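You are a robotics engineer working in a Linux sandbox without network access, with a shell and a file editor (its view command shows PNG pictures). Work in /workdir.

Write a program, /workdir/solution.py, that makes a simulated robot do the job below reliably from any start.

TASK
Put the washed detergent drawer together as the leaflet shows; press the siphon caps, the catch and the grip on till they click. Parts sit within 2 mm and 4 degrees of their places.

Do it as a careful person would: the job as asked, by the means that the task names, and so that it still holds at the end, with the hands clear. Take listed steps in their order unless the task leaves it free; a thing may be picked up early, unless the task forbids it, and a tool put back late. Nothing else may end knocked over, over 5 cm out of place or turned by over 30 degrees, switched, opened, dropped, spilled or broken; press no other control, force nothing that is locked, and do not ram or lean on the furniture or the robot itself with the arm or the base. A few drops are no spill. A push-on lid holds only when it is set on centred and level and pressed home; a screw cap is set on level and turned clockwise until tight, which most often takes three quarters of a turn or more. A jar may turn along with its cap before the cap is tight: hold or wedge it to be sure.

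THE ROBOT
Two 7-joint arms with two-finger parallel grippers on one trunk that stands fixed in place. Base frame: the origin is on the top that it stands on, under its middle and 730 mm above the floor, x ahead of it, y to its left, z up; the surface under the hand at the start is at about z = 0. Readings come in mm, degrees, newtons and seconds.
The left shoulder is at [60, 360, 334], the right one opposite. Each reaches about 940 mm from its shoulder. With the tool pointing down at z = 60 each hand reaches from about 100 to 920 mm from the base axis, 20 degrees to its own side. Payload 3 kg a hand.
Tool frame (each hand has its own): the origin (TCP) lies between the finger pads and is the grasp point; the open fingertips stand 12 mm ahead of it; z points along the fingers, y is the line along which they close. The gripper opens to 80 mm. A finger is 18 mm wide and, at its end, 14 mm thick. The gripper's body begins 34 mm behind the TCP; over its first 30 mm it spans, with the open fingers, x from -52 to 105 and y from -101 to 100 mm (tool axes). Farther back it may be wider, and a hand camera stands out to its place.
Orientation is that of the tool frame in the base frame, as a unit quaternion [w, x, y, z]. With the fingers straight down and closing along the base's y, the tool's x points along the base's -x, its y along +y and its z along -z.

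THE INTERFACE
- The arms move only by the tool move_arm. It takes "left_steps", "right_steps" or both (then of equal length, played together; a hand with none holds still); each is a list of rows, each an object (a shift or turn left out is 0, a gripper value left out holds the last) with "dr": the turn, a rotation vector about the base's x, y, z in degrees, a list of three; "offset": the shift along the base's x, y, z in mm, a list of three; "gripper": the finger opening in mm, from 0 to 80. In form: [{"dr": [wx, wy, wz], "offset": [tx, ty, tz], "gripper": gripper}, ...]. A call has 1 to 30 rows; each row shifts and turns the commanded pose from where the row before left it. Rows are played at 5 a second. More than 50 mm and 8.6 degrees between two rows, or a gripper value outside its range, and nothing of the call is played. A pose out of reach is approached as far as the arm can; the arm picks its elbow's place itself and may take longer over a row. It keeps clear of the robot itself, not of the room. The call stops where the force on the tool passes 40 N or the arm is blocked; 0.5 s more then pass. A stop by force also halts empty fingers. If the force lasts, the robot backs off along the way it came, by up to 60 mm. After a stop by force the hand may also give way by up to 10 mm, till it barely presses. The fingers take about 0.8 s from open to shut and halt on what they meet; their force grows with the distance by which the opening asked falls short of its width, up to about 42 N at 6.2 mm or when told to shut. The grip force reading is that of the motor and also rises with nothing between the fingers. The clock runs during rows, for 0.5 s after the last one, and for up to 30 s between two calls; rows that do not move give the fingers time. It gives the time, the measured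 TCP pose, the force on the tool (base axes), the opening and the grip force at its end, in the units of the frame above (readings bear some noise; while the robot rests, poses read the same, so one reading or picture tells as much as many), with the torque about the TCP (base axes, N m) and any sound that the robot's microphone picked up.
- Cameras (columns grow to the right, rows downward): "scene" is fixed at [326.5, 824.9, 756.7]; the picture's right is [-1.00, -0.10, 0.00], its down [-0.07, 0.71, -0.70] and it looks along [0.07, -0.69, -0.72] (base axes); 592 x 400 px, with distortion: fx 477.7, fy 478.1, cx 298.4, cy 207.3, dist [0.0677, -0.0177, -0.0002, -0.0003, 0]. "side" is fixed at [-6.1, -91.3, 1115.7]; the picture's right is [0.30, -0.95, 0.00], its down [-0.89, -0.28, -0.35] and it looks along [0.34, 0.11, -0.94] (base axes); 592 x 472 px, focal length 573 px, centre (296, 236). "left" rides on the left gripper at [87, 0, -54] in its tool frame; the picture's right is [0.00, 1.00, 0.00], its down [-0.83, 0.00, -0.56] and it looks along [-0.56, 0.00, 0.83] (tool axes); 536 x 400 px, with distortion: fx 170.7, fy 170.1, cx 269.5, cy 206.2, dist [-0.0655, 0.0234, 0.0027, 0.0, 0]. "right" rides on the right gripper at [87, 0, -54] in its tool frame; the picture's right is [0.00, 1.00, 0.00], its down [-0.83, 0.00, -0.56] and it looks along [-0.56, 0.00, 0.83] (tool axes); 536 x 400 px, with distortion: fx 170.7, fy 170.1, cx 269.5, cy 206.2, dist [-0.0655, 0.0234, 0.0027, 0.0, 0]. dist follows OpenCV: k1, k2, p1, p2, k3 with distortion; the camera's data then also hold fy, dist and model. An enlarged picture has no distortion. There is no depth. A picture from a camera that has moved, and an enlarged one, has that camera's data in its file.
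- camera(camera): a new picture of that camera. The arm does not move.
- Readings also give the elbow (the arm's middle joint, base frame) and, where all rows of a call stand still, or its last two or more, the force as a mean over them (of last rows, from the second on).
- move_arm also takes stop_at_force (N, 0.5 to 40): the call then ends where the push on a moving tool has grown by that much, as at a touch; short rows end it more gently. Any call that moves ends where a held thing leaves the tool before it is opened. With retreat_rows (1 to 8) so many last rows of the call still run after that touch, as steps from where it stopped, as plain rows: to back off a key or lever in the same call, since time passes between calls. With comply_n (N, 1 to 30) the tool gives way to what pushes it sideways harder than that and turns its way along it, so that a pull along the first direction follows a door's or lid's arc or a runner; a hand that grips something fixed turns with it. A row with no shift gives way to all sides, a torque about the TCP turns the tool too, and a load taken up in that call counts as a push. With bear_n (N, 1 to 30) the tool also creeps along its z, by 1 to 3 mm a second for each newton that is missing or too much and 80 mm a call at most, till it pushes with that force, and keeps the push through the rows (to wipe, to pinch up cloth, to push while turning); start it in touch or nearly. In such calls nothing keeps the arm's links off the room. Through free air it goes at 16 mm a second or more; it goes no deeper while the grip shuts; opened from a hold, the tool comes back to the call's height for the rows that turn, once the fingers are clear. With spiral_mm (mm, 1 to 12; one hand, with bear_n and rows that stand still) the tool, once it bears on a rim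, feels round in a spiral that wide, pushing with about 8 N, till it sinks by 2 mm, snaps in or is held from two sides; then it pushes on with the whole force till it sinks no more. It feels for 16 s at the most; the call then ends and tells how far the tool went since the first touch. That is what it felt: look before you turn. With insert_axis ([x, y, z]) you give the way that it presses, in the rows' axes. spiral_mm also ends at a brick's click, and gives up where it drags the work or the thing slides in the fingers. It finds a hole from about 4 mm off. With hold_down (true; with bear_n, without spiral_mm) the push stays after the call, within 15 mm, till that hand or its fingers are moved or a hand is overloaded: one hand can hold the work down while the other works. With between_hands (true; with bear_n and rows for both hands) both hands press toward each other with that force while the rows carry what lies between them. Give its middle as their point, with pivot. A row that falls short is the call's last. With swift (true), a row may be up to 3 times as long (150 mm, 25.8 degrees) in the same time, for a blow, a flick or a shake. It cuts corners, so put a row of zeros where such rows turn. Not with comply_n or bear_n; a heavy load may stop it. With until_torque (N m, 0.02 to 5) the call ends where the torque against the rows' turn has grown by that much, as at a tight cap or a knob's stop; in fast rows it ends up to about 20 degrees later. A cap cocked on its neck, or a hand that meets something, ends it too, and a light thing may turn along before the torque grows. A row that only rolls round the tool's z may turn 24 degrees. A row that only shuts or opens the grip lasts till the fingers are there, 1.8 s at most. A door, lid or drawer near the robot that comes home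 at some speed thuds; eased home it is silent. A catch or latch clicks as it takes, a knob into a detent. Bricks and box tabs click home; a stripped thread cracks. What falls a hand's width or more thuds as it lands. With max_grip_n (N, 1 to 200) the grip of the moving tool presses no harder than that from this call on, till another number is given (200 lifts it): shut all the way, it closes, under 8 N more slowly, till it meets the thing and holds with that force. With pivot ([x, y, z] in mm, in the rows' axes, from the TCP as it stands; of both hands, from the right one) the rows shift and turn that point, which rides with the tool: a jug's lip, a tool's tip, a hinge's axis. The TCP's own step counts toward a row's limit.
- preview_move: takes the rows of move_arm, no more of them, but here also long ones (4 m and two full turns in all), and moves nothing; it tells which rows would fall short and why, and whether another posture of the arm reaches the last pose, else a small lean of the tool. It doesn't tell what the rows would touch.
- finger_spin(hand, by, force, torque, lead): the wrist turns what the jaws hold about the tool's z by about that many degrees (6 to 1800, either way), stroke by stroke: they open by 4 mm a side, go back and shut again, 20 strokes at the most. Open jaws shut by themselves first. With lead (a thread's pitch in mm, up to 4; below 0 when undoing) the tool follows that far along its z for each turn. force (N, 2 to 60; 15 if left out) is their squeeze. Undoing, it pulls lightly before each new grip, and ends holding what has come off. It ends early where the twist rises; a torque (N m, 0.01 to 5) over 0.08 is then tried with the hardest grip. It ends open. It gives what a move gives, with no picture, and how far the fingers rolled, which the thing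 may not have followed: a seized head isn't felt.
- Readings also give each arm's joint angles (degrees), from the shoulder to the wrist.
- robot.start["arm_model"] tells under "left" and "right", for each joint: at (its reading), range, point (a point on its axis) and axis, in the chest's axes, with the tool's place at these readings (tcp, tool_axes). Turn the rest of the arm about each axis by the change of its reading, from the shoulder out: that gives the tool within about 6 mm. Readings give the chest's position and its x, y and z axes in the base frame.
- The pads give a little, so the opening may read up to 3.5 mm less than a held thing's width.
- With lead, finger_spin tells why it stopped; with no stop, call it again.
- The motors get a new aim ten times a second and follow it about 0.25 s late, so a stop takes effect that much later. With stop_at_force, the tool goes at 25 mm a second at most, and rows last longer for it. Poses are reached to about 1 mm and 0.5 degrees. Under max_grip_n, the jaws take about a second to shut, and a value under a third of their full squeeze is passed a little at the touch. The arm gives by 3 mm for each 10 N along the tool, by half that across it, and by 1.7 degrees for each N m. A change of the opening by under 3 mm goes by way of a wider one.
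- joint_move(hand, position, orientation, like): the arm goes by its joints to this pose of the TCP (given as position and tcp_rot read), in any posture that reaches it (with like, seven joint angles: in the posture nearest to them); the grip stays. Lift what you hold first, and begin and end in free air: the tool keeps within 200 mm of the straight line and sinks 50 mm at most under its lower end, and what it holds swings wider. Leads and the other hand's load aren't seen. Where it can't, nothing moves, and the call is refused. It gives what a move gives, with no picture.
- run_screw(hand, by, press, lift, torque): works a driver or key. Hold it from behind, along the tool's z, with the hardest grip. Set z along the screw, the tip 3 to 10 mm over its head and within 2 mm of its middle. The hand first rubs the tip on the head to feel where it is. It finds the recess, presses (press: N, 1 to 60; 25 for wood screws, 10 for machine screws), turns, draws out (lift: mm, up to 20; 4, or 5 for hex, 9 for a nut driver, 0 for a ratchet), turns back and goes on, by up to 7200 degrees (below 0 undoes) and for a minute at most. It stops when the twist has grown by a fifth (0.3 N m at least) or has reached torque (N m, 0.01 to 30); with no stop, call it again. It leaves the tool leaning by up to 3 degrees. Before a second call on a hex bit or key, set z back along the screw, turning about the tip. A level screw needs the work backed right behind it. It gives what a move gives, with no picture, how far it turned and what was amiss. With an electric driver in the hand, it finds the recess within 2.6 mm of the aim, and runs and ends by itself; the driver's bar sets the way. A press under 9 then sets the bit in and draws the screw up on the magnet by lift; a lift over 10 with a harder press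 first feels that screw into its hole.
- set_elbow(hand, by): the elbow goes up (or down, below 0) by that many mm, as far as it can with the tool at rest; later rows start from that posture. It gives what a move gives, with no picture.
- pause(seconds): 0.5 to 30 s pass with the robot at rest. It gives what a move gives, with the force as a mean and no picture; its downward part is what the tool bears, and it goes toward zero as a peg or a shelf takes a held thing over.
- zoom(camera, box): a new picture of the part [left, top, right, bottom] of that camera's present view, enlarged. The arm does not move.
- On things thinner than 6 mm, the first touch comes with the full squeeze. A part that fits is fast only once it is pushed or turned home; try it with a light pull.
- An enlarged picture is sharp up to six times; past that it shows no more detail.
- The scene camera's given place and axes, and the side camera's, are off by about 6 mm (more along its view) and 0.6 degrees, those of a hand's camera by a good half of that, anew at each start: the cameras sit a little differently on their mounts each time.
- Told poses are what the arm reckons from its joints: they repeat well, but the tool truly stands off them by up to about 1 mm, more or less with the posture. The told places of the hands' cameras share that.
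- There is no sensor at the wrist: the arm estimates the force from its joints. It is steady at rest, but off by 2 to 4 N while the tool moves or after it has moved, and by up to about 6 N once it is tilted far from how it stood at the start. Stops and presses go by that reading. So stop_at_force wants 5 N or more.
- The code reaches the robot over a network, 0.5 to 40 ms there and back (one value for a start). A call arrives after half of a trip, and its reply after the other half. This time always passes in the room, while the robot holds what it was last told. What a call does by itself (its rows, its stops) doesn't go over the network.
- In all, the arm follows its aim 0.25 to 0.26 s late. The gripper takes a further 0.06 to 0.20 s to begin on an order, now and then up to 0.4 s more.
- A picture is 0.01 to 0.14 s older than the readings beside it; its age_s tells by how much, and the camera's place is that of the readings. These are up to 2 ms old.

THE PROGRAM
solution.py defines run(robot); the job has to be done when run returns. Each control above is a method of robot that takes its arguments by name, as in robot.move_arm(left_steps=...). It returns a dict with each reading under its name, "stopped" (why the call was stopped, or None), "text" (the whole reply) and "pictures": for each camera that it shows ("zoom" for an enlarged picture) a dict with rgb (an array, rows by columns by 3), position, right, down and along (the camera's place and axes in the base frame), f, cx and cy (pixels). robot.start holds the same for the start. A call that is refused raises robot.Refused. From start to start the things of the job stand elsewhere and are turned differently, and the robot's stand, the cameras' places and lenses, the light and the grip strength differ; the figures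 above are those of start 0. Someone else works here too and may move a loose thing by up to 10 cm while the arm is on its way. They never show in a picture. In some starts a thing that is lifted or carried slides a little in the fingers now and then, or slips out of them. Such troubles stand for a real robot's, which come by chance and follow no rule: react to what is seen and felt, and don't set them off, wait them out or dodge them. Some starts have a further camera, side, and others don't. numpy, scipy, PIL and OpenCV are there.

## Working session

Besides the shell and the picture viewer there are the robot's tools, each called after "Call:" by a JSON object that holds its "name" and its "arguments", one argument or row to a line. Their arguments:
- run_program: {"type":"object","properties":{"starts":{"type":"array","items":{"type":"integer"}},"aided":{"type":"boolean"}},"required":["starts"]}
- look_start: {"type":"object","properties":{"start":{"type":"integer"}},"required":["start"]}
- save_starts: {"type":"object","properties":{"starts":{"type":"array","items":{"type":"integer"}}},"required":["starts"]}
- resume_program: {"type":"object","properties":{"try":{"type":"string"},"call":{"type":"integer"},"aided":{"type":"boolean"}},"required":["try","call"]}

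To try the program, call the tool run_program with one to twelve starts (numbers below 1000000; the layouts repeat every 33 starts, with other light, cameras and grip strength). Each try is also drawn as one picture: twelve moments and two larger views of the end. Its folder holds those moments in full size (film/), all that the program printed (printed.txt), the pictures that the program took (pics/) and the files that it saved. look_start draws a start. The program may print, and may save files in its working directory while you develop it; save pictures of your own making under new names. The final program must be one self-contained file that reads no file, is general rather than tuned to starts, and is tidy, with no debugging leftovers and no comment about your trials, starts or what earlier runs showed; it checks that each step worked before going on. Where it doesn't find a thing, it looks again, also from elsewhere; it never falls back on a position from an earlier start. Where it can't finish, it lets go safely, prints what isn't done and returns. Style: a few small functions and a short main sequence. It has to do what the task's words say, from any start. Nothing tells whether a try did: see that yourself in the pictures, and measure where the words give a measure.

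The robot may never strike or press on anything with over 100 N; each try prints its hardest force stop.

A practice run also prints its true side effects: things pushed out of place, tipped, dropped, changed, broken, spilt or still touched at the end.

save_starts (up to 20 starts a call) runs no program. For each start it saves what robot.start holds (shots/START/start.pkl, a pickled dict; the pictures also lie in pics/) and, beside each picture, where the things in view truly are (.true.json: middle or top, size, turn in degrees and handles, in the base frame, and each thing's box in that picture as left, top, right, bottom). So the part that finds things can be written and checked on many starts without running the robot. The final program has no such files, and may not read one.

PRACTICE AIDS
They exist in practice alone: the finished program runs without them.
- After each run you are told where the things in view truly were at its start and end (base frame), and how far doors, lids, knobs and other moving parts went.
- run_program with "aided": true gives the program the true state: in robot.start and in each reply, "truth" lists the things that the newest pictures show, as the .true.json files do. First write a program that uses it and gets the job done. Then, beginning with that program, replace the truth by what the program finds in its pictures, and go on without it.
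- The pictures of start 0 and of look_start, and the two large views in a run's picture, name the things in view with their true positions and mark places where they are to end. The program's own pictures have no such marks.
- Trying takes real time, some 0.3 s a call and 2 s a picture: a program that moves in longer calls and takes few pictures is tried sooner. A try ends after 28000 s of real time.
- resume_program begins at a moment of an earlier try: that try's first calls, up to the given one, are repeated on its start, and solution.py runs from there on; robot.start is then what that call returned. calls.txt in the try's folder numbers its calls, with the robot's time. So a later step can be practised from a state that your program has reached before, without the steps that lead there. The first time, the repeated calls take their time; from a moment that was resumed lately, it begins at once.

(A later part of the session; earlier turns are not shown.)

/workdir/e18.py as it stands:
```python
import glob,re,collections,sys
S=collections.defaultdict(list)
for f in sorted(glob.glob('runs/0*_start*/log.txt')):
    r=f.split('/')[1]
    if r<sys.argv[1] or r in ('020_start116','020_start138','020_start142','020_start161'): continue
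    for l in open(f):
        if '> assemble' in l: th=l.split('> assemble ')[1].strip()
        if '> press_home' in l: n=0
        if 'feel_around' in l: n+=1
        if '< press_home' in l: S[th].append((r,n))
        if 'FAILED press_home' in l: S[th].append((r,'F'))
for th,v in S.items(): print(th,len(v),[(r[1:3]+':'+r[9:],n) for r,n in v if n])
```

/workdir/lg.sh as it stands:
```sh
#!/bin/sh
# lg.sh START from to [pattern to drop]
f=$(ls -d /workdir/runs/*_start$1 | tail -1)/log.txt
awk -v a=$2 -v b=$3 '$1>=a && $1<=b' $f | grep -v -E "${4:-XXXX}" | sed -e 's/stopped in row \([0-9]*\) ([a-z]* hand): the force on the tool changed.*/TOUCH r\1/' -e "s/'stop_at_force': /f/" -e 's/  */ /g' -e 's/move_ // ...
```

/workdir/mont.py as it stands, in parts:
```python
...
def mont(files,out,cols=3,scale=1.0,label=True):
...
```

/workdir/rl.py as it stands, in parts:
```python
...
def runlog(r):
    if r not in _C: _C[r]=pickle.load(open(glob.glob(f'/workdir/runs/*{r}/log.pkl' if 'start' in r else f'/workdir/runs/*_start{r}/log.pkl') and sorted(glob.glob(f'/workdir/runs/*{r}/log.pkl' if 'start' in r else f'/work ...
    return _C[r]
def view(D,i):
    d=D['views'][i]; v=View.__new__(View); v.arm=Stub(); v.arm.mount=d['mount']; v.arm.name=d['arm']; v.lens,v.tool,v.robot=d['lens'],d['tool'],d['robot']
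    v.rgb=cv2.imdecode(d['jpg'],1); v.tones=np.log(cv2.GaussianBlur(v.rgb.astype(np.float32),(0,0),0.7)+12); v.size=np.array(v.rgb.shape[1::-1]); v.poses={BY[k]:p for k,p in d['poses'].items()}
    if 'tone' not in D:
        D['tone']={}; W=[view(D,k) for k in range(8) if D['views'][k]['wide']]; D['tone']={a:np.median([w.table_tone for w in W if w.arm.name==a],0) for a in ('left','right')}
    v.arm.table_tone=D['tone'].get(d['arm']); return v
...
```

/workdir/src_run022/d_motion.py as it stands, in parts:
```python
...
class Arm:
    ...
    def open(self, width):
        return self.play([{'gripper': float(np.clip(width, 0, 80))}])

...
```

Call:
{"name": "run_program", "arguments": {
  "starts": [1015,1025,1031,1056,1059,1061,1062,1065,1066,1068,1069,1070]
}}

```text
start 1015: the program ran to its end; ended at 791 s after 372 calls; force stops 0; side effects: none; picture: runs/022_start1015/film.png
truly, at the start (base frame, mm): detergent drawer body middle [227.0, -62.0, 28.0], turned -19.0 degrees; long divider middle [491.0, 333.0, 29.0], turned 174.0 degrees; short divider middle [348.0, 325.0, 29.0], turned -90.0 degrees; liquid gate middle [288.0, 325.0, 37.0], turned -90.0 degrees; filling cover middle [351.0, -369.0, 11.0], turned -91.0 degrees; front panel middle [483.0, -399.0, 41.0], turned -71.0 degrees; siphon cap middle [264.0, -274.0, 20.0], turned 96.0 degrees; siphon cap middle [195.0, -225.0, 20.0], turned 60.0 degrees; pull grip middle [438.0, 38.0, 8.0], turned 155.0 degrees; release catch middle [210.0, -436.0, 15.0], turned -71.0 degrees; leaflet middle [612.0, -21.0, 133.0], turned -85.0 degrees
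truly, at the end (base frame, mm): detergent drawer body middle [244.0, -58.0, 28.0], turned -20.0 degrees; long divider middle [232.0, -51.0, 30.0], turned -20.0 degrees; short divider middle [244.0, -19.0, 27.0], turned -110.0 degrees; liquid gate middle [267.0, -102.0, 35.0], turned -111.0 degrees; filling cover middle [244.0, -20.0, 62.0], turned 160.0 degrees; front panel middle [112.0, -9.0, 42.0], turned -20.0 degrees; siphon cap middle [188.0, 3.0, 27.0], turned 137.0 degrees; siphon cap middle [300.0, -39.0, 27.0], turned 66.0 degrees; pull grip middle [104.0, -6.0, 84.0], turned -21.0 degrees; release catch middle [359.0, -101.0, 45.0], turned -20.0 degrees
201 the green siphon cap is not where it was
real 2063 cpu 342

start 1025: the program ran to its end; ended at 738 s after 359 calls; force stops 0; side effects: none; picture: runs/022_start1025/film.png
truly, at the start (base frame, mm): detergent drawer body middle [163.0, 55.0, 28.0], turned -100.0 degrees; long divider middle [463.0, 134.0, 26.0], turned 87.0 degrees; short divider middle [348.0, 225.0, 29.0], turned -90.0 degrees; liquid gate middle [288.0, 225.0, 37.0], turned -90.0 degrees; filling cover middle [211.0, -560.0, 11.0], turned 10.0 degrees; front panel middle [413.0, -106.0, 41.0], turned -179.0 degrees; siphon cap middle [284.0, -202.0, 20.0], turned 133.0 degrees; siphon cap middle [176.0, -178.0, 20.0], turned 77.0 degrees; pull grip middle [417.0, -264.0, 8.0], turned 72.0 degrees; release catch middle [495.0, -484.0, 15.0], turned 24.0 degrees; leaflet middle [629.0, 6.0, 133.0], turned -80.0 degrees
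truly, at the end (base frame, mm): detergent drawer body middle [161.0, 57.0, 28.0], turned -89.0 degrees; long divider middle [164.0, 71.0, 30.0], turned -89.0 degrees; short divider middle [197.0, 71.0, 27.0], turned 1.0 degrees; liquid gate middle [129.0, 21.0, 35.0], turned -179.0 degrees; filling cover middle [197.0, 72.0, 62.0], turned 91.0 degrees; front panel middle [159.0, 198.0, 42.0], turned -89.0 degrees; siphon cap middle [197.0, 131.0, 27.0], turned -20.0 degrees; siphon cap middle [199.0, 11.0, 27.0], turned -21.0 degrees; pull grip middle [159.0, 207.0, 84.0], turned -89.0 degrees; release catch middle [163.0, -66.0, 45.0], turned -89.0 degrees
real 1921 cpu 266

start 1031: the program ran to its end; ended at 696 s after 345 calls; force stops 0; side effects: none; picture: runs/022_start1031/film.png
truly, at the start (base frame, mm): detergent drawer body middle [391.0, 55.0, 28.0], turned -76.0 degrees; long divider middle [189.0, 318.0, 26.0], turned 63.0 degrees; short divider middle [348.0, 425.0, 29.0], turned -90.0 degrees; liquid gate middle [288.0, 425.0, 37.0], turned -90.0 degrees; filling cover middle [189.0, -12.0, 11.0], turned -114.0 degrees; front panel middle [478.0, -225.0, 41.0], turned -168.0 degrees; siphon cap middle [285.0, -226.0, 20.0], turned 117.0 degrees; siphon cap middle [214.0, 179.0, 20.0], turned 160.0 degrees; pull grip middle [158.0, -205.0, 8.0], turned 8.0 degrees; release catch middle [319.0, -133.0, 15.0], turned 92.0 degrees; leaflet middle [661.0, 88.0, 133.0], turned -90.0 degrees
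truly, at the end (base frame, mm): detergent drawer body middle [395.0, 54.0, 28.0], turned -76.0 degrees; long divider middle [395.0, 68.0, 30.0], turned -76.0 degrees; short divider middle [427.0, 76.0, 27.0], turned 14.0 degrees; liquid gate middle [372.0, 11.0, 35.0], turned 13.0 degrees; filling cover middle [427.0, 77.0, 62.0], turned 104.0 degrees; front panel middle [363.0, 191.0, 43.0], turned -76.0 degrees; siphon cap middle [414.0, 135.0, 27.0], turned -172.0 degrees; siphon cap middle [442.0, 18.0, 27.0], turned 37.0 degrees; pull grip middle [361.0, 198.0, 84.0], turned -77.0 degrees; release catch middle [424.0, -66.0, 45.0], turned -76.0 degrees
real 1919 cpu 265

start 1056: the program ran to its end; ended at 646 s after 321 calls; force stops 0; side effects: none; picture: runs/022_start1056/film.png
truly, at the start (base frame, mm): detergent drawer body middle [383.0, 62.0, 28.0], turned -89.0 degrees; long divider middle [494.0, 462.0, 29.0], turned -179.0 degrees; short divider middle [348.0, 425.0, 29.0], turned -90.0 degrees; liquid gate middle [288.0, 425.0, 37.0], turned -90.0 degrees; filling cover middle [355.0, -383.0, 11.0], turned 166.0 degrees; front panel middle [431.0, -176.0, 41.0], turned -163.0 degrees; siphon cap middle [244.0, 159.0, 20.0], turned -28.0 degrees; siphon cap middle [297.0, -155.0, 20.0], turned 95.0 degrees; pull grip middle [293.0, -255.0, 8.0], turned 109.0 degrees; release catch middle [167.0, -171.0, 15.0], turned 69.0 degrees; leaflet middle [602.0, 91.0, 133.0], turned -96.0 degrees
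truly, at the end (base frame, mm): detergent drawer body middle [386.0, 62.0, 28.0], turned -89.0 degrees; long divider middle [389.0, 75.0, 30.0], turned -89.0 degrees; short divider middle [422.0, 76.0, 27.0], turned -179.0 degrees; liquid gate middle [354.0, 25.0, 35.0], turned 0.0 degrees; filling cover middle [422.0, 76.0, 62.0], turned 91.0 degrees; front panel middle [384.0, 202.0, 43.0], turned -89.0 degrees; siphon cap middle [422.0, 136.0, 27.0], turned -32.0 degrees; siphon cap middle [424.0, 16.0, 27.0], turned -146.0 degrees; pull grip middle [384.0, 210.0, 84.0], turned -89.0 degrees; release catch middle [388.0, -61.0, 45.0], turned -89.0 degrees
real 1817 cpu 273

start 1059: the program ran to its end; ended at 719 s after 352 calls; force stops 0; side effects: none; picture: runs/022_start1059/film.png
truly, at the start (base frame, mm): detergent drawer body middle [357.0, -42.0, 28.0], turned -89.0 degrees; long divider middle [359.0, 374.0, 32.0], turned 174.0 degrees; short divider middle [348.0, 275.0, 29.0], turned -90.0 degrees; liquid gate middle [288.0, 275.0, 37.0], turned -90.0 degrees; filling cover middle [287.0, -561.0, 11.0], turned -120.0 degrees; front panel middle [511.0, -405.0, 41.0], turned -174.0 degrees; siphon cap middle [564.0, -239.0, 20.0], turned -99.0 degrees; siphon cap middle [171.0, -93.0, 20.0], turned -117.0 degrees; pull grip middle [276.0, -287.0, 8.0], turned 155.0 degrees; release catch middle [449.0, -387.0, 15.0], turned -103.0 degrees; leaflet middle [585.0, 25.0, 133.0], turned -97.0 degrees
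truly, at the end (base frame, mm): detergent drawer body middle [359.0, -43.0, 28.0], turned -89.0 degrees; long divider middle [361.0, -29.0, 30.0], turned -89.0 degrees; short divider middle [395.0, -28.0, 27.0], turned -179.0 degrees; liquid gate middle [326.0, -79.0, 35.0], turned -179.0 degrees; filling cover middle [395.0, -28.0, 62.0], turned -89.0 degrees; front panel middle [356.0, 98.0, 42.0], turned -89.0 degrees; siphon cap middle [394.0, 32.0, 27.0], turned -14.0 degrees; siphon cap middle [397.0, -88.0, 27.0], turned -112.0 degrees; pull grip middle [356.0, 107.0, 84.0], turned -89.0 degrees; release catch middle [362.0, -166.0, 45.0], turned -88.0 degrees
real 1931 cpu 271

start 1061: the program ran to its end; ended at 714 s after 368 calls; force stops 0; side effects: none; picture: runs/022_start1061/film.png
truly, at the start (base frame, mm): detergent drawer body middle [264.0, 41.0, 28.0], turned -174.0 degrees; long divider middle [200.0, 374.0, 26.0], turned -61.0 degrees; short divider middle [348.0, 425.0, 29.0], turned -90.0 degrees; liquid gate middle [288.0, 425.0, 37.0], turned -90.0 degrees; filling cover middle [179.0, -140.0, 11.0], turned -14.0 degrees; front panel middle [410.0, -340.0, 41.0], turned -158.0 degrees; siphon cap middle [509.0, -74.0, 20.0], turned -53.0 degrees; siphon cap middle [644.0, -169.0, 20.0], turned 67.0 degrees; pull grip middle [474.0, -166.0, 8.0], turned 54.0 degrees; release catch middle [280.0, -281.0, 15.0], turned 146.0 degrees; leaflet middle [590.0, 199.0, 133.0], turned -93.0 degrees
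truly, at the end (base frame, mm): detergent drawer body middle [263.0, 40.0, 28.0], turned -175.0 degrees; long divider middle [278.0, 39.0, 30.0], turned -175.0 degrees; short divider middle [281.0, 5.0, 27.0], turned -85.0 degrees; liquid gate middle [224.0, 69.0, 35.0], turned 96.0 degrees; filling cover middle [280.0, 6.0, 62.0], turned 5.0 degrees; front panel middle [404.0, 53.0, 42.0], turned -175.0 degrees; siphon cap middle [340.0, 10.0, 27.0], turned -35.0 degrees; siphon cap middle [221.0, -1.0, 27.0], turned 119.0 degrees; pull grip middle [412.0, 54.0, 84.0], turned -175.0 degrees; release catch middle [141.0, 28.0, 45.0], turned -174.0 degrees
85 the long divider did not go home
real 1910 cpu 258

start 1062: the program ran to its end; ended at 665 s after 330 calls; force stops 0; side effects: none; picture: runs/022_start1062/film.png
truly, at the start (base frame, mm): detergent drawer body middle [365.0, 65.0, 28.0], turned -95.0 degrees; long divider middle [469.0, 368.0, 26.0], turned 96.0 degrees; short divider middle [348.0, 375.0, 29.0], turned -90.0 degrees; liquid gate middle [288.0, 375.0, 37.0], turned -90.0 degrees; filling cover middle [418.0, -321.0, 11.0], turned -116.0 degrees; front panel middle [606.0, -265.0, 41.0], turned -172.0 degrees; siphon cap middle [390.0, -129.0, 20.0], turned 128.0 degrees; siphon cap middle [144.0, 54.0, 20.0], turned 106.0 degrees; pull grip middle [190.0, -64.0, 8.0], turned 96.0 degrees; release catch middle [205.0, -171.0, 15.0], turned -132.0 degrees; leaflet middle [655.0, 63.0, 133.0], turned -85.0 degrees
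truly, at the end (base frame, mm): detergent drawer body middle [368.0, 68.0, 28.0], turned -95.0 degrees; long divider middle [371.0, 82.0, 30.0], turned -95.0 degrees; short divider middle [405.0, 79.0, 27.0], turned 175.0 degrees; liquid gate middle [332.0, 35.0, 35.0], turned 175.0 degrees; filling cover middle [404.0, 79.0, 62.0], turned -95.0 degrees; front panel middle [380.0, 209.0, 42.0], turned -95.0 degrees; siphon cap middle [411.0, 138.0, 27.0], turned -119.0 degrees; siphon cap middle [401.0, 19.0, 27.0], turned 46.0 degrees; pull grip middle [380.0, 217.0, 84.0], turned -95.0 degrees; release catch middle [357.0, -55.0, 45.0], turned -95.0 degrees
real 1806 cpu 244

start 1065: the program ran to its end; ended at 742 s after 366 calls; force stops 0; side effects: none; picture: runs/022_start1065/film.png
truly, at the start (base frame, mm): detergent drawer body middle [292.0, -27.0, 28.0], turned -5.0 degrees; long divider middle [225.0, 259.0, 26.0], turned 90.0 degrees; short divider middle [348.0, 325.0, 29.0], turned -90.0 degrees; liquid gate middle [288.0, 325.0, 37.0], turned -90.0 degrees; filling cover middle [335.0, -324.0, 11.0], turned -90.0 degrees; front panel middle [563.0, -237.0, 41.0], turned -41.0 degrees; siphon cap middle [444.0, -361.0, 20.0], turned 30.0 degrees; siphon cap middle [184.0, -443.0, 20.0], turned 173.0 degrees; pull grip middle [424.0, -243.0, 8.0], turned 3.0 degrees; release catch middle [138.0, -204.0, 15.0], turned -64.0 degrees; leaflet middle [625.0, 93.0, 133.0], turned -91.0 degrees
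truly, at the end (base frame, mm): detergent drawer body middle [295.0, -25.0, 28.0], turned -4.0 degrees; long divider middle [281.0, -22.0, 30.0], turned -4.0 degrees; short divider middle [284.0, 11.0, 27.0], turned -94.0 degrees; liquid gate middle [328.0, -61.0, 35.0], turned -94.0 degrees; filling cover middle [284.0, 11.0, 62.0], turned -4.0 degrees; front panel middle [154.0, -15.0, 42.0], turned -4.0 degrees; siphon cap middle [224.0, 17.0, 27.0], turned 107.0 degrees; siphon cap middle [343.0, 8.0, 27.0], turned -74.0 degrees; pull grip middle [146.0, -14.0, 84.0], turned -5.0 degrees; release catch middle [418.0, -34.0, 45.0], turned -4.0 degrees
real 1919 cpu 273

start 1066: the program ran to its end; ended at 665 s after 356 calls; force stops 0; side effects: none; picture: runs/022_start1066/film.png
truly, at the start (base frame, mm): detergent drawer body middle [353.0, -45.0, 28.0], turned 97.0 degrees; long divider middle [394.0, 153.0, 26.0], turned -8.0 degrees; short divider middle [348.0, 325.0, 29.0], turned -90.0 degrees; liquid gate middle [288.0, 325.0, 37.0], turned -90.0 degrees; filling cover middle [515.0, -283.0, 11.0], turned 172.0 degrees; front panel middle [423.0, -388.0, 41.0], turned 100.0 degrees; siphon cap middle [218.0, -117.0, 20.0], turned -128.0 degrees; siphon cap middle [360.0, -239.0, 20.0], turned 60.0 degrees; pull grip middle [189.0, 13.0, 8.0], turned 3.0 degrees; release catch middle [284.0, -443.0, 15.0], turned 109.0 degrees; leaflet middle [647.0, 23.0, 133.0], turned -93.0 degrees
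truly, at the end (base frame, mm): detergent drawer body middle [354.0, -45.0, 28.0], turned 97.0 degrees; long divider middle [353.0, -59.0, 30.0], turned 97.0 degrees; short divider middle [320.0, -64.0, 27.0], turned -173.0 degrees; liquid gate middle [382.0, -5.0, 35.0], turned -173.0 degrees; filling cover middle [320.0, -63.0, 62.0], turned -83.0 degrees; front panel middle [371.0, -185.0, 43.0], turned 97.0 degrees; siphon cap middle [326.0, -123.0, 27.0], turned -105.0 degrees; siphon cap middle [311.0, -4.0, 27.0], turned 147.0 degrees; pull grip middle [372.0, -192.0, 84.0], turned 97.0 degrees; release catch middle [338.0, 77.0, 45.0], turned 97.0 degrees
real 1797 cpu 243

start 1068: the program ran to its end; ended at 707 s after 346 calls; force stops 0; side effects: none; picture: runs/022_start1068/film.png
truly, at the start (base frame, mm): detergent drawer body middle [285.0, 11.0, 28.0], turned -22.0 degrees; long divider middle [203.0, 289.0, 26.0], turned 90.0 degrees; short divider middle [348.0, 325.0, 29.0], turned -90.0 degrees; liquid gate middle [288.0, 325.0, 37.0], turned -90.0 degrees; filling cover middle [336.0, -331.0, 11.0], turned -88.0 degrees; front panel middle [584.0, -281.0, 41.0], turned 153.0 degrees; siphon cap middle [216.0, -326.0, 20.0], turned 71.0 degrees; siphon cap middle [357.0, -151.0, 20.0], turned 30.0 degrees; pull grip middle [434.0, -194.0, 8.0], turned -14.0 degrees; release catch middle [477.0, -309.0, 15.0], turned 90.0 degrees; leaflet middle [608.0, 56.0, 133.0], turned -90.0 degrees
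truly, at the end (base frame, mm): detergent drawer body middle [289.0, 9.0, 28.0], turned -23.0 degrees; long divider middle [277.0, 16.0, 30.0], turned -23.0 degrees; short divider middle [290.0, 47.0, 27.0], turned -113.0 degrees; liquid gate middle [309.0, -36.0, 35.0], turned -113.0 degrees; filling cover middle [290.0, 46.0, 62.0], turned 157.0 degrees; front panel middle [158.0, 63.0, 42.0], turned -23.0 degrees; siphon cap middle [235.0, 72.0, 27.0], turned 121.0 degrees; siphon cap middle [345.0, 25.0, 27.0], turned 23.0 degrees; pull grip middle [151.0, 67.0, 84.0], turned -23.0 degrees; release catch middle [402.0, -39.0, 45.0], turned -23.0 degrees
193 the filling cover is not where it was
real 1886 cpu 273

start 1069: the program ran to its end; ended at 731 s after 361 calls; force stops 0; side effects: none; picture: runs/022_start1069/film.png
truly, at the start (base frame, mm): detergent drawer body middle [341.0, 26.0, 28.0], turned 95.0 degrees; long divider middle [460.0, 385.0, 6.0], turned 96.0 degrees; short divider middle [348.0, 325.0, 29.0], turned -90.0 degrees; liquid gate middle [288.0, 325.0, 37.0], turned -90.0 degrees; filling cover middle [286.0, -308.0, 11.0], turned -83.0 degrees; front panel middle [636.0, -305.0, 41.0], turned 40.0 degrees; siphon cap middle [160.0, -50.0, 20.0], turned 23.0 degrees; siphon cap middle [130.0, -183.0, 20.0], turned -73.0 degrees; pull grip middle [491.0, -381.0, 8.0], turned 151.0 degrees; release catch middle [421.0, -216.0, 15.0], turned -128.0 degrees; leaflet middle [622.0, 55.0, 133.0], turned -103.0 degrees
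truly, at the end (base frame, mm): detergent drawer body middle [341.0, 26.0, 28.0], turned 95.0 degrees; long divider middle [340.0, 11.0, 30.0], turned 95.0 degrees; short divider middle [307.0, 9.0, 27.0], turned -175.0 degrees; liquid gate middle [371.0, 64.0, 35.0], turned -175.0 degrees; filling cover middle [307.0, 9.0, 62.0], turned -85.0 degrees; front panel middle [354.0, -114.0, 43.0], turned 95.0 degrees; siphon cap middle [311.0, -51.0, 27.0], turned 5.0 degrees; siphon cap middle [301.0, 68.0, 27.0], turned 61.0 degrees; pull grip middle [354.0, -122.0, 84.0], turned 95.0 degrees; release catch middle [331.0, 148.0, 45.0], turned 95.0 degrees
185 the blue siphon cap is not where it was
real 1982 cpu 300

start 1070: the program ran to its end; ended at 646 s after 324 calls; force stops 0; side effects: none; picture: runs/022_start1070/film.png
truly, at the start (base frame, mm): detergent drawer body middle [388.0, -8.0, 28.0], turned -82.0 degrees; long divider middle [176.0, 101.0, 26.0], turned -135.0 degrees; short divider middle [348.0, 325.0, 29.0], turned -90.0 degrees; liquid gate middle [288.0, 325.0, 37.0], turned -90.0 degrees; filling cover middle [287.0, -374.0, 11.0], turned -2.0 degrees; front panel middle [589.0, -224.0, 41.0], turned 5.0 degrees; siphon cap middle [253.0, -90.0, 20.0], turned 159.0 degrees; siphon cap middle [422.0, -287.0, 20.0], turned -121.0 degrees; pull grip middle [165.0, -145.0, 8.0], turned 79.0 degrees; release catch middle [331.0, -267.0, 15.0], turned 26.0 degrees; leaflet middle [638.0, 128.0, 133.0], turned -80.0 degrees
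truly, at the end (base frame, mm): detergent drawer body middle [389.0, -8.0, 28.0], turned -82.0 degrees; long divider middle [390.0, 6.0, 30.0], turned -82.0 degrees; short divider middle [423.0, 11.0, 27.0], turned -172.0 degrees; liquid gate middle [361.0, -48.0, 35.0], turned -172.0 degrees; filling cover middle [422.0, 10.0, 62.0], turned 98.0 degrees; front panel middle [370.0, 131.0, 42.0], turned -82.0 degrees; siphon cap middle [416.0, 70.0, 27.0], turned 167.0 degrees; siphon cap middle [432.0, -49.0, 27.0], turned 76.0 degrees; pull grip middle [369.0, 139.0, 84.0], turned -83.0 degrees; release catch middle [406.0, -130.0, 45.0], turned -83.0 degrees
real 1734 cpu 253
```

```bash
cd /workdir; ls runs/022_start1061 runs/022_start1061/film; python3 e18.py 022; ./lg.sh 1061 66 104 'joint|next_move' 150 | tail -48
```

```text
runs/022_start1061:
calls.txt
film
film.png
log.pkl
log.txt
pics
printed.txt
solution.py

runs/022_start1061/film:
00_0s.png
01_24s.png
02_66s.png
03_125s.png
04_164s.png
05_201s.png
06_260s.png
07_309s.png
08_385s.png
09_481s.png
10_576s.png
11_714s.png
long divider 13 [('22:1061', 'F')]
short divider 12 []
liquid gate 12 []
blue siphon cap 12 []
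green siphon cap 12 []
filling cover 12 [('22:1015', 3), ('22:1031', 1), ('22:1056', 1), ('22:1059', 1), ('22:1061', 1), ('22:1062', 1), ('22:1065', 1), ('22:1068', 1), ('22:1069', 1), ('22:1070', 1)]
release catch 12 [('22:1015', 1)]
front panel 12 [('22:1025', 1), ('22:1061', 1), ('22:1065', 2)]
pull grip 12 [('22:1015', 1), ('22:1065', 1), ('22:1068', 1)]
 71 171 fit 25 view 19 drawer body match 0.37 moved [ 0.3 0.9 -0. 0.1 0.1 -0.2] [279.1 42.5 -0. ] yaw -174.5 tilt 0.2
 75 178 fit 26 view 20 drawer body match 0.55 moved [-0.4 -0.2 -0.1 -0. -0. 0.1] [278.7 42.2 -0.1] yaw -174.4 tilt 0.0
 75 178 < aim right cpu 2 
 76 178 approach r 4 [-4.9 0.4 -1. ] {f12} -> [175.0, 28.8, 128.1] F [2.3, 0.8, 0.6] w 3.4 
 77 180 approach r 2 [-0.2 -0.2 -9. ] {f12} -> [174.6, 28.6, 119.0] F [0.2, -0.5, 1.0] w 3.4 
 78 182 approach r 2 [ 0.2 -0. -6.9] {f12} -> [174.4, 28.9, 112.4] F [-0.6, 1.8, 1.1] w 3.4 
 78 182 > press_home right
 79 182 press_home r 28 [ 0. 0. -61.3] {f8} -> [174.6, 28.5, 64.2] F [1.2, -1.3, 2.4] w 3.4 TOUCH r24
 80 188 feel_around r 29 [0. 0. 0.] {'bear_n': 6, 'insert_axis': [0, 0, -1]} -> [173.7, 29.7, 64.1] F [0.7, 2.8, 3.7] w 3.4 
 81 194 press_home r 7 [ 0. 0. -13.] {f8} -> [174.2, 28.7, 64.2] F [0.3, 0.2, 1.5] w 3.4 TOUCH r2
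 82 195 feel_around r 29 [0. 0. 0.] {'bear_n': 6, 'insert_axis': [0, 0, -1]} -> [173.4, 29.6, 64.0] F [-2.3, 1.8, 8.7] w 3.4 
 83 201 press_home r 7 [ 0. 0. -12.9] {f8} -> [174.2, 29.1, 64.4] F [-2.4, 0.9, 1.1] w 3.4 TOUCH r3
 84 202 feel_around r 29 [0. 0. 0.] {'bear_n': 6, 'insert_axis': [0, 0, -1]} -> [174.5, 29.4, 64.4] F [-1.6, 0.3, 5.9] w 3.4 
 85 209 press_home r 7 [ 0. 0. -13.3] {f8} -> [174.3, 29.1, 64.4] F [-0.8, 0.3, 2.7] w 3.4 TOUCH r3
 85 210 < FAILED press_home right : the long divider did not go home
 86 210 is_fast r 5 [ 0. 0. 10.] {f12} -> [175.3, 28.8, 73.9] F [0.8, 1.3, -2.5] w 3.4 
 87 211 fit 27 view 21 drawer body match 0.54 moved [-0.3 -0.1 -4.1 -0.1 0. -0.1] [278.4 42.2 -0.3] yaw -174.5 tilt 0.1
 88 211 is_fast r 5 [ 0. 0. 10.] {f12} -> [174.8, 28.9, 83.5] F [0.2, 1.2, -1.8] w 3.4 
 89 213 fit 28 view 22 drawer body match 0.52 moved [-0.1 -0.4 -4.1 -0.1 -0. -0.1] [278.7 41.9 -0.2] yaw -174.5 tilt 0.1
 90 213 is_fast r 5 [ 0. 0. 10.] {f12} -> [174.7, 28.6, 93.7] F [0.9, -0.3, -1.4] w 3.4 
 91 216 fit 29 view 23 drawer body match 0.54 moved [ 0.1 -0.3 -4.1 -0.1 -0.1 -0.1] [278.8 42. -0.2] yaw -174.5 tilt 0.2
 92 216 is_fast r 5 [ 0. 0. 10.] {f12} -> [174.9, 28.9, 104.1] F [0.4, 1.3, -0.5] w 3.4 
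 93 218 fit 30 view 24 drawer body match 0.54 moved [ 0. -0.3 -4. -0.1 -0.1 -0.1] [278.8 42. -0.2] yaw -174.5 tilt 0.2
 94 218 is_fast r 5 [ 0. 0. 10.] {f12} -> [174.8, 29.2, 113.7] F [0.7, 0.4, -0.5] w 3.4 
 95 220 fit 31 view 25 drawer body match 0.55 moved [ 0.2 -0.2 -4. -0.1 -0.1 -0.1] [279. 42.1 -0.1] yaw -174.5 tilt 0.1
 96 220 is_fast r 5 [ 0. 0. 10.] {f12} -> [174.8, 28.8, 124.0] F [0.9, 0.4, -1.9] w 3.4 
 97 222 fit 32 view 26 drawer body match 0.56 moved [ 0.1 -0.3 -4.1 -0. -0. -0.1] [278.8 41.9 -0.3] yaw -174.5 tilt 0.1
 98 222 insert r 4 [ 0. 0. 16.3] -> [174.8, 28.9, 140.5] F [1.7, 0.6, -0.3] w 3.4 
 98 224 < FAILED insert right : the long divider did not go home
 98 224 > set_down right
 101 230 set_down r 19 [ 0.3 -1.1 -36.2] {f6} -> [615.7, -233.8, 62.4] F [0.9, -0.2, 1.8] w 3.4 
 102 234 release r 1 [0 0 0] -> [615.7, -234.0, 62.2] F [-1.0, -0.5, 0.6] w 13.4 
 103 236 release r 5 [ 0. 0. 60.] -> [615.2, -233.8, 121.7] F [0.9, 0.6, 0.2] w 79.9 
 103 238 < set_down right cpu 0 
 103 238 > inspect long divider
```

```bash
cd /workdir && ./lg.sh 1061 50 71 'joint|next_move|approach' 150 | tail -22; ./lg.sh 1061 103 135 'joint|next_move|approach' 150 | tail -24; python3 rl.py 1061 3 0.8 v16 v17 v18 v19 v21 v27
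```

```text
 52 140 fit 18 view 15 long divider match 0.49 moved [-0.2 -1.5 -1. -0.1 0.1 -0.4] [199.4 374.6 -1. ] yaw -61.0 tilt 0.1
 52 140 fit 19 view 15 long divider match 0.37 moved [-5.1 0.5 -2.9 0.4 0.7 -1.7] [196.1 373.9 -2.9] yaw 117.8 tilt 0.8
 52 140 fit 20 view 15 long divider match 0.50 moved [-0. -0. -1. -0.1 0.1 0. ] [199.4 374.7 -1. ] yaw -61.0 tilt 0.1
 52 140 fit 21 view 15 long divider match 0.37 moved [-4.6 2.1 -2.6 0.2 0.8 -1.1] [196.5 373.9 -2.6] yaw 117.9 tilt 0.8
 52 140 fit 22 view 15 long divider match 0.48 moved [ 0.4 -0.1 -0.7 -0.2 0.1 0.1] [199.9 374.6 -0.7] yaw -60.9 tilt 0.2
 52 140 fit 23 view 15 long divider match 0.36 moved [ 2.8 0.7 -0.8 -0.2 0.2 1.1] [199.6 374.6 -0.8] yaw 119.1 tilt 0.3
 52 140 < inspect long divider cpu 2 True
 52 140 > pick right
 56 150 fit 24 view 16 long divider match 0.65 moved [ 0.7 0.1 0.3 -0. 0. 0.1] [200.2 374.8 0.3] yaw -60.9 tilt 0.0
 57 150 grab r 1 [0 0 0] -> [248.1, 288.1, 102.0] F [1.1, -0.6, 1.4] w 20.4 
 61 156 grab r 1 [0 0 0] -> [249.5, 287.4, 42.0] F [-0.4, -0.6, 1.4] w 3.6 
 62 157 pick r 4 [ 0. 0. 31.] -> [249.5, 287.7, 73.5] F [-0.2, 1.2, -0.9] w 3.6 
 62 158 < pick right cpu 0 
 62 158 > insert right
 65 164 > aim right
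 71 171 fit 25 view 19 drawer body match 0.37 moved [ 0.3 0.9 -0. 0.1 0.1 -0.2] [279.1 42.5 -0. ] yaw -174.5 tilt 0.2
 108 245 grab r 1 [0 0 0] -> [614.5, -360.2, 102.2] F [-0.3, 1.1, 0.5] w 20.4 
 112 251 grab r 1 [0 0 0] -> [615.1, -362.2, 42.9] F [-0.2, 1.1, 1.6] w 3.6 
 113 252 pick r 4 [ 0. 0. 31.] -> [614.7, -362.1, 73.7] F [0.1, -0.5, -1.2] w 3.6 
 113 254 < pick right cpu 0 
 113 254 > insert right
 115 258 > aim right
 120 262 fit 40 view 31 drawer body match 0.42 moved [-0.3 -1.7 -0.1 -0.3 0. -0.3] [278.5 40.6 -0.1] yaw -174.7 tilt 0.3
 123 268 fit 41 view 32 drawer body match 0.57 moved [ 0.1 1.8 -0.3 -0. 0.1 0.2] [278.6 42.5 -0.3] yaw -174.5 tilt 0.1
 123 268 < aim right cpu 2 
 126 271 > press_home right
 127 271 press_home r 28 [ 0. 0. -60.5] {f8} -> [301.5, 41.1, 47.0] F [-0.5, -1.5, 0.4] w 3.6 TOUCH r28
 128 277 press_home r 16 [ 0. 0. -16.] {f14} -> [301.8, 41.3, 47.0] F [1.8, -1.0, 0.7] w 3.6 TOUCH r7
 128 279 left over [ 0.7 -0. -0.2 0.1 0.1 -0. ]
 128 279 < press_home right cpu 0 
 129 279 release r 1 [0 0 0] -> [301.8, 41.2, 46.9] F [1.1, -1.0, 1.0] w 13.7 
 130 280 release r 6 [ 0. 0. 60.] -> [301.1, 40.8, 107.0] F [1.0, 0.8, -0.4] w 79.7 
 130 283 > looks_seated long divider
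 133 285 fit 42 view 34 drawer body match 0.52 moved [ 0.3 0.4 -0. 0. 0. -0. ] [279. 42.8 -0. ] yaw -174.5 tilt 0.0
 133 285 fit 43 view 33 long divider match 0.60 moved [ 0.1 -0.1 -0. -0.7 0.1 -0. ] [279.4 39.8 3.9] yaw -174.5 tilt 0.7
 133 285 < looks_seated long divider cpu 1 True
 133 285 < insert right cpu 3 
 133 285 < assemble long divider cpu 25 
 133 285 > assemble short divider
 133 285 > inspect short divider
```

View /workdir/pics/m.png

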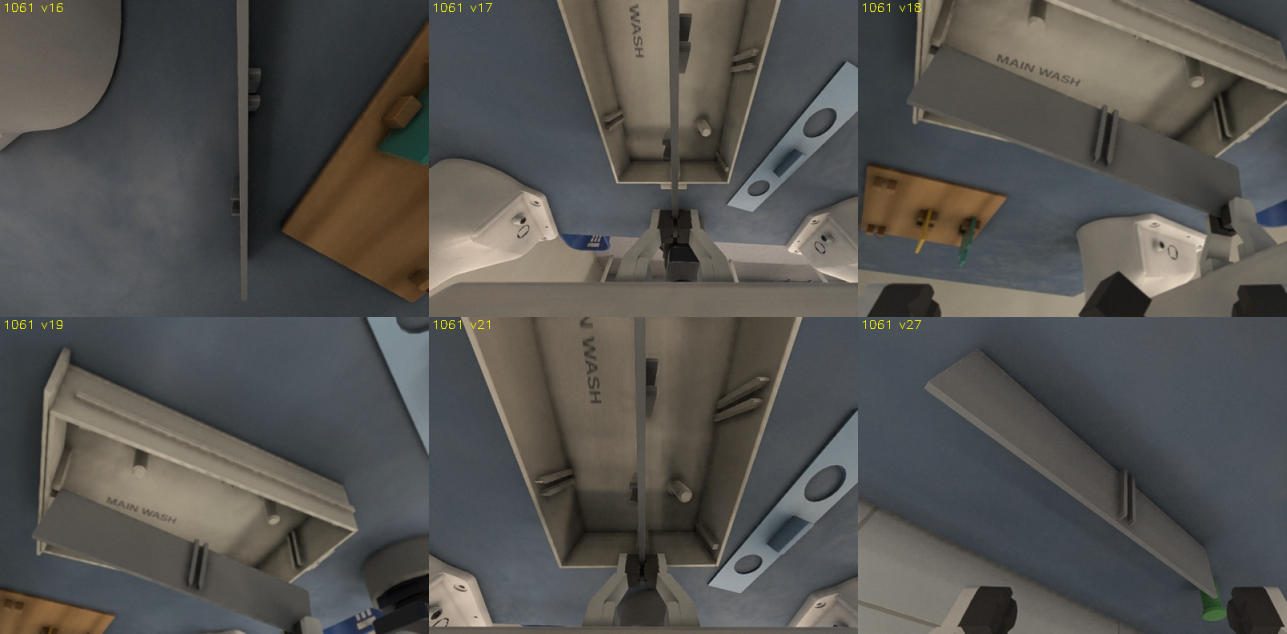

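```bash
cd /workdir && for s in 1015 1056 1065; do f=runs/022_start$s/log.txt; a=$(grep '> assemble filling cover' $f | awk '{print $1}'); b=$(grep '< assemble filling cover' $f | awk '{print $1}'); echo $s; ./lg.sh $s $a $b 'joint|next_move' 150 | sed -n '/> aim/,$p' | grep -E 'fit|press_home [lr] |feel|left over'; done; python3 - <<'EOF'
from rl import *
D=runlog('1069'); n=len(D['views']); print(n)
from PIL import Image
import glob
ims=[view(D,i).rgb for i in (3,7,n-1)]
ims.append(np.array(Image.open(sorted(glob.glob('runs/022_start1069/film/*'))[-1]).convert('RGB')))
mont(ims,'pics/m.png',2,1.2)
EOF
```

```text
1015
 252 532 fit 115 view 60 filling cover match 0.62 moved [-0.7 -0.6 -0.5 0. -0.1 -0.1] [245.4 -19.4 87.3] yaw 160.6 tilt 0.3
 253 532 fit 116 view 61 drawer body match 0.43 moved [ 1.1 0.9 -0.3 -0.1 -0. 0.1] [233.8 -53.3 -0.3] yaw -19.2 tilt 0.1
 253 532 fit 117 view 60 filling cover match 0.61 moved [-0.6 -0.5 -0.5 0. -0.1 -0.1] [245.4 -19.4 87.4] yaw 160.6 tilt 0.4
 257 536 press_home l 8 [ 0. 0. -14.5] {f8} -> [247.2, -20.4, 80.6] F [-1.0, -1.1, -1.4] w 7.0 TOUCH r5
 258 538 feel_around l 29 [0. 0. 0.] {'bear_n': 6, 'insert_axis': [0, 0, -1]} -> [247.0, -20.5, 78.3] F [-2.1, 0.3, 6.0] w 7.0 
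 259 544 press_home l 5 [ 0. 0. -8.1] {f8} -> [247.0, -20.5, 78.3] F [-0.7, -1.8, -1.3] w 7.0 TOUCH r3
 260 545 feel_around l 29 [-0. 0. 0.] {'bear_n': 6, 'insert_axis': [0, 0, -1]} -> [246.8, -20.0, 78.2] F [-2.4, 2.6, 6.4] w 7.0 
 261 551 press_home l 5 [ 0. 0. -8.] {f8} -> [247.0, -20.0, 78.3] F [-1.4, -0.2, -3.4] w 7.0 TOUCH r3
 262 552 feel_around l 29 [ 0. -0. 0.] {'bear_n': 6, 'insert_axis': [0, 0, -1]} -> [246.3, -20.2, 76.0] F [-3.2, 0.1, 7.8] w 7.0 
 263 559 press_home l 3 [ 0. 0. -5.8] {f8} -> [246.2, -19.9, 76.0] F [-0.6, -0.7, -3.1] w 7.0 TOUCH r2
 264 560 press_home l 16 [ 0. 0. -16.] {f14} -> [247.1, -20.3, 76.1] F [-1.6, -1.8, -3.1] w 7.0 TOUCH r7
 264 562 left over [ 0.4 0. -0.1 -0.2 0.1 -0.2]
 269 566 fit 118 view 63 drawer body match 0.53 moved [ 0.3 0.8 0.3 0.2 -0. -0.5] [234.1 -52.4 0.3] yaw -19.7 tilt 0.2
 269 566 fit 119 view 62 filling cover match 0.42 moved [-0. 0.3 -0.5 0.1 -0.2 0.2] [246.2 -18.4 50.9] yaw -19.5 tilt 0.4
1056
 208 422 fit 88 view 50 filling cover match 0.57 moved [-1.2 -0.8 -0.7 0. -0. -0.1] [422.6 73.5 88. ] yaw 90.7 tilt 0.2
 209 422 fit 89 view 51 drawer body match 0.50 moved [ 0.1 1.2 -0.1 0. 0.1 0.1] [386.3 75.8 -0.1] yaw -89.5 tilt 0.1
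 209 422 fit 90 view 50 filling cover match 0.56 moved [-0.9 -1.1 -0.4 -0. -0. -0.1] [422.6 73.4 88.1] yaw 90.7 tilt 0.2
 213 425 press_home l 8 [ 0. 0. -15.5] {f8} -> [422.1, 76.6, 80.4] F [1.1, -0.1, -0.2] w 7.2 TOUCH r6
 214 427 feel_around l 29 [-0. 0. 0.] {'bear_n': 6, 'insert_axis': [0, 0, -1]} -> [422.1, 77.6, 76.7] F [0.9, 2.6, 6.7] w 7.2 
 215 434 press_home l 4 [ 0. 0. -6.1] {f8} -> [422.0, 77.5, 76.7] F [0.0, 1.7, 2.0] w 7.2 TOUCH r3
 216 435 press_home l 16 [ 0. 0. -16.] {f14} -> [421.9, 76.9, 76.8] F [-0.5, 1.1, 0.9] w 7.2 TOUCH r6
 216 436 left over [-0.1 -0.2 0.2 -0. -0.2 -0.1]
 221 442 fit 91 view 53 drawer body match 0.60 moved [ 0.6 0.3 1. 0.1 -0.2 0.2] [386.9 76.1 1. ] yaw -89.2 tilt 0.2
 221 442 fit 92 view 52 filling cover match 0.43 moved [-0.1 -0.4 1.1 -0.6 0.2 -0.3] [422.6 76.1 53.2] yaw -89.6 tilt 0.5
 227 450 fit 93 view 55 drawer body match 0.64 moved [-0. 2.1 0.3 0. -0.2 -0.1] [386.8 78.1 0.3] yaw -89.3 tilt 0.2
 227 450 fit 94 view 54 filling cover match 0.55 moved [ 0.3 -0.2 -0.7 0.3 0.2 -0. ] [423. 78.4 50.7] yaw -89.3 tilt 0.4
1065
 217 430 fit 72 view 49 filling cover match 0.54 moved [-0.6 -0.6 -1.3 0. -0.2 0.1] [280.2 9.6 87.1] yaw 175.4 tilt 0.5
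 218 430 fit 73 view 50 drawer body match 0.43 moved [-1.1 -1.4 -0.2 -0.1 0. -0.1] [276.8 -27.3 -0.2] yaw -4.9 tilt 0.1
 218 430 fit 74 view 49 filling cover match 0.55 moved [-0.5 -0.4 -1.2 0.1 -0.2 0. ] [280.2 9.6 87.2] yaw 175.3 tilt 0.5
 222 434 press_home l 8 [ 0. 0. -15.4] {f8} -> [280.8, 10.1, 73.6] F [0.1, -1.7, 2.4] w 7.6 TOUCH r6
 223 435 feel_around l 29 [ 0. -0. 0.] {'bear_n': 6, 'insert_axis': [0, 0, -1]} -> [280.5, 10.2, 69.7] F [0.7, -0.9, 3.5] w 7.6 
 224 442 press_home l 3 [ 0. 0. -5.1] {f8} -> [280.5, 10.3, 69.7] F [1.2, -1.5, -1.0] w 7.6 TOUCH r3
 225 443 press_home l 16 [ 0. 0. -16.] {f14} -> [280.9, 10.0, 69.6] F [-0.8, -1.7, 0.2] w 7.6 TOUCH r7
 225 444 left over [ 0.4 -0. -1. 0.1 -0.5 -0.3]
 230 450 fit 75 view 52 drawer body match 0.49 moved [-0.5 1.5 -0.1 0.1 -0. -0.3] [276.3 -25.8 -0.1] yaw -5.2 tilt 0.1
 230 450 fit 76 view 51 filling cover match 0.44 moved [ 0.1 -0.2 0.8 0.5 -0.9 0.5] [279.6 9.8 51.8] yaw -4.6 tilt 1.1
 236 460 fit 77 view 54 drawer body match 0.60 moved [ 1.1 1.1 0.1 -0. 0. 0.3] [277.4 -24.7 0.1] yaw -4.9 tilt 0.0
 236 460 fit 78 view 53 filling cover match 0.43 moved [ 0.1 -0. -0.6 1.3 -0. 0. ] [280.6 11.1 50.6] yaw -4.9 tilt 1.3
82
```

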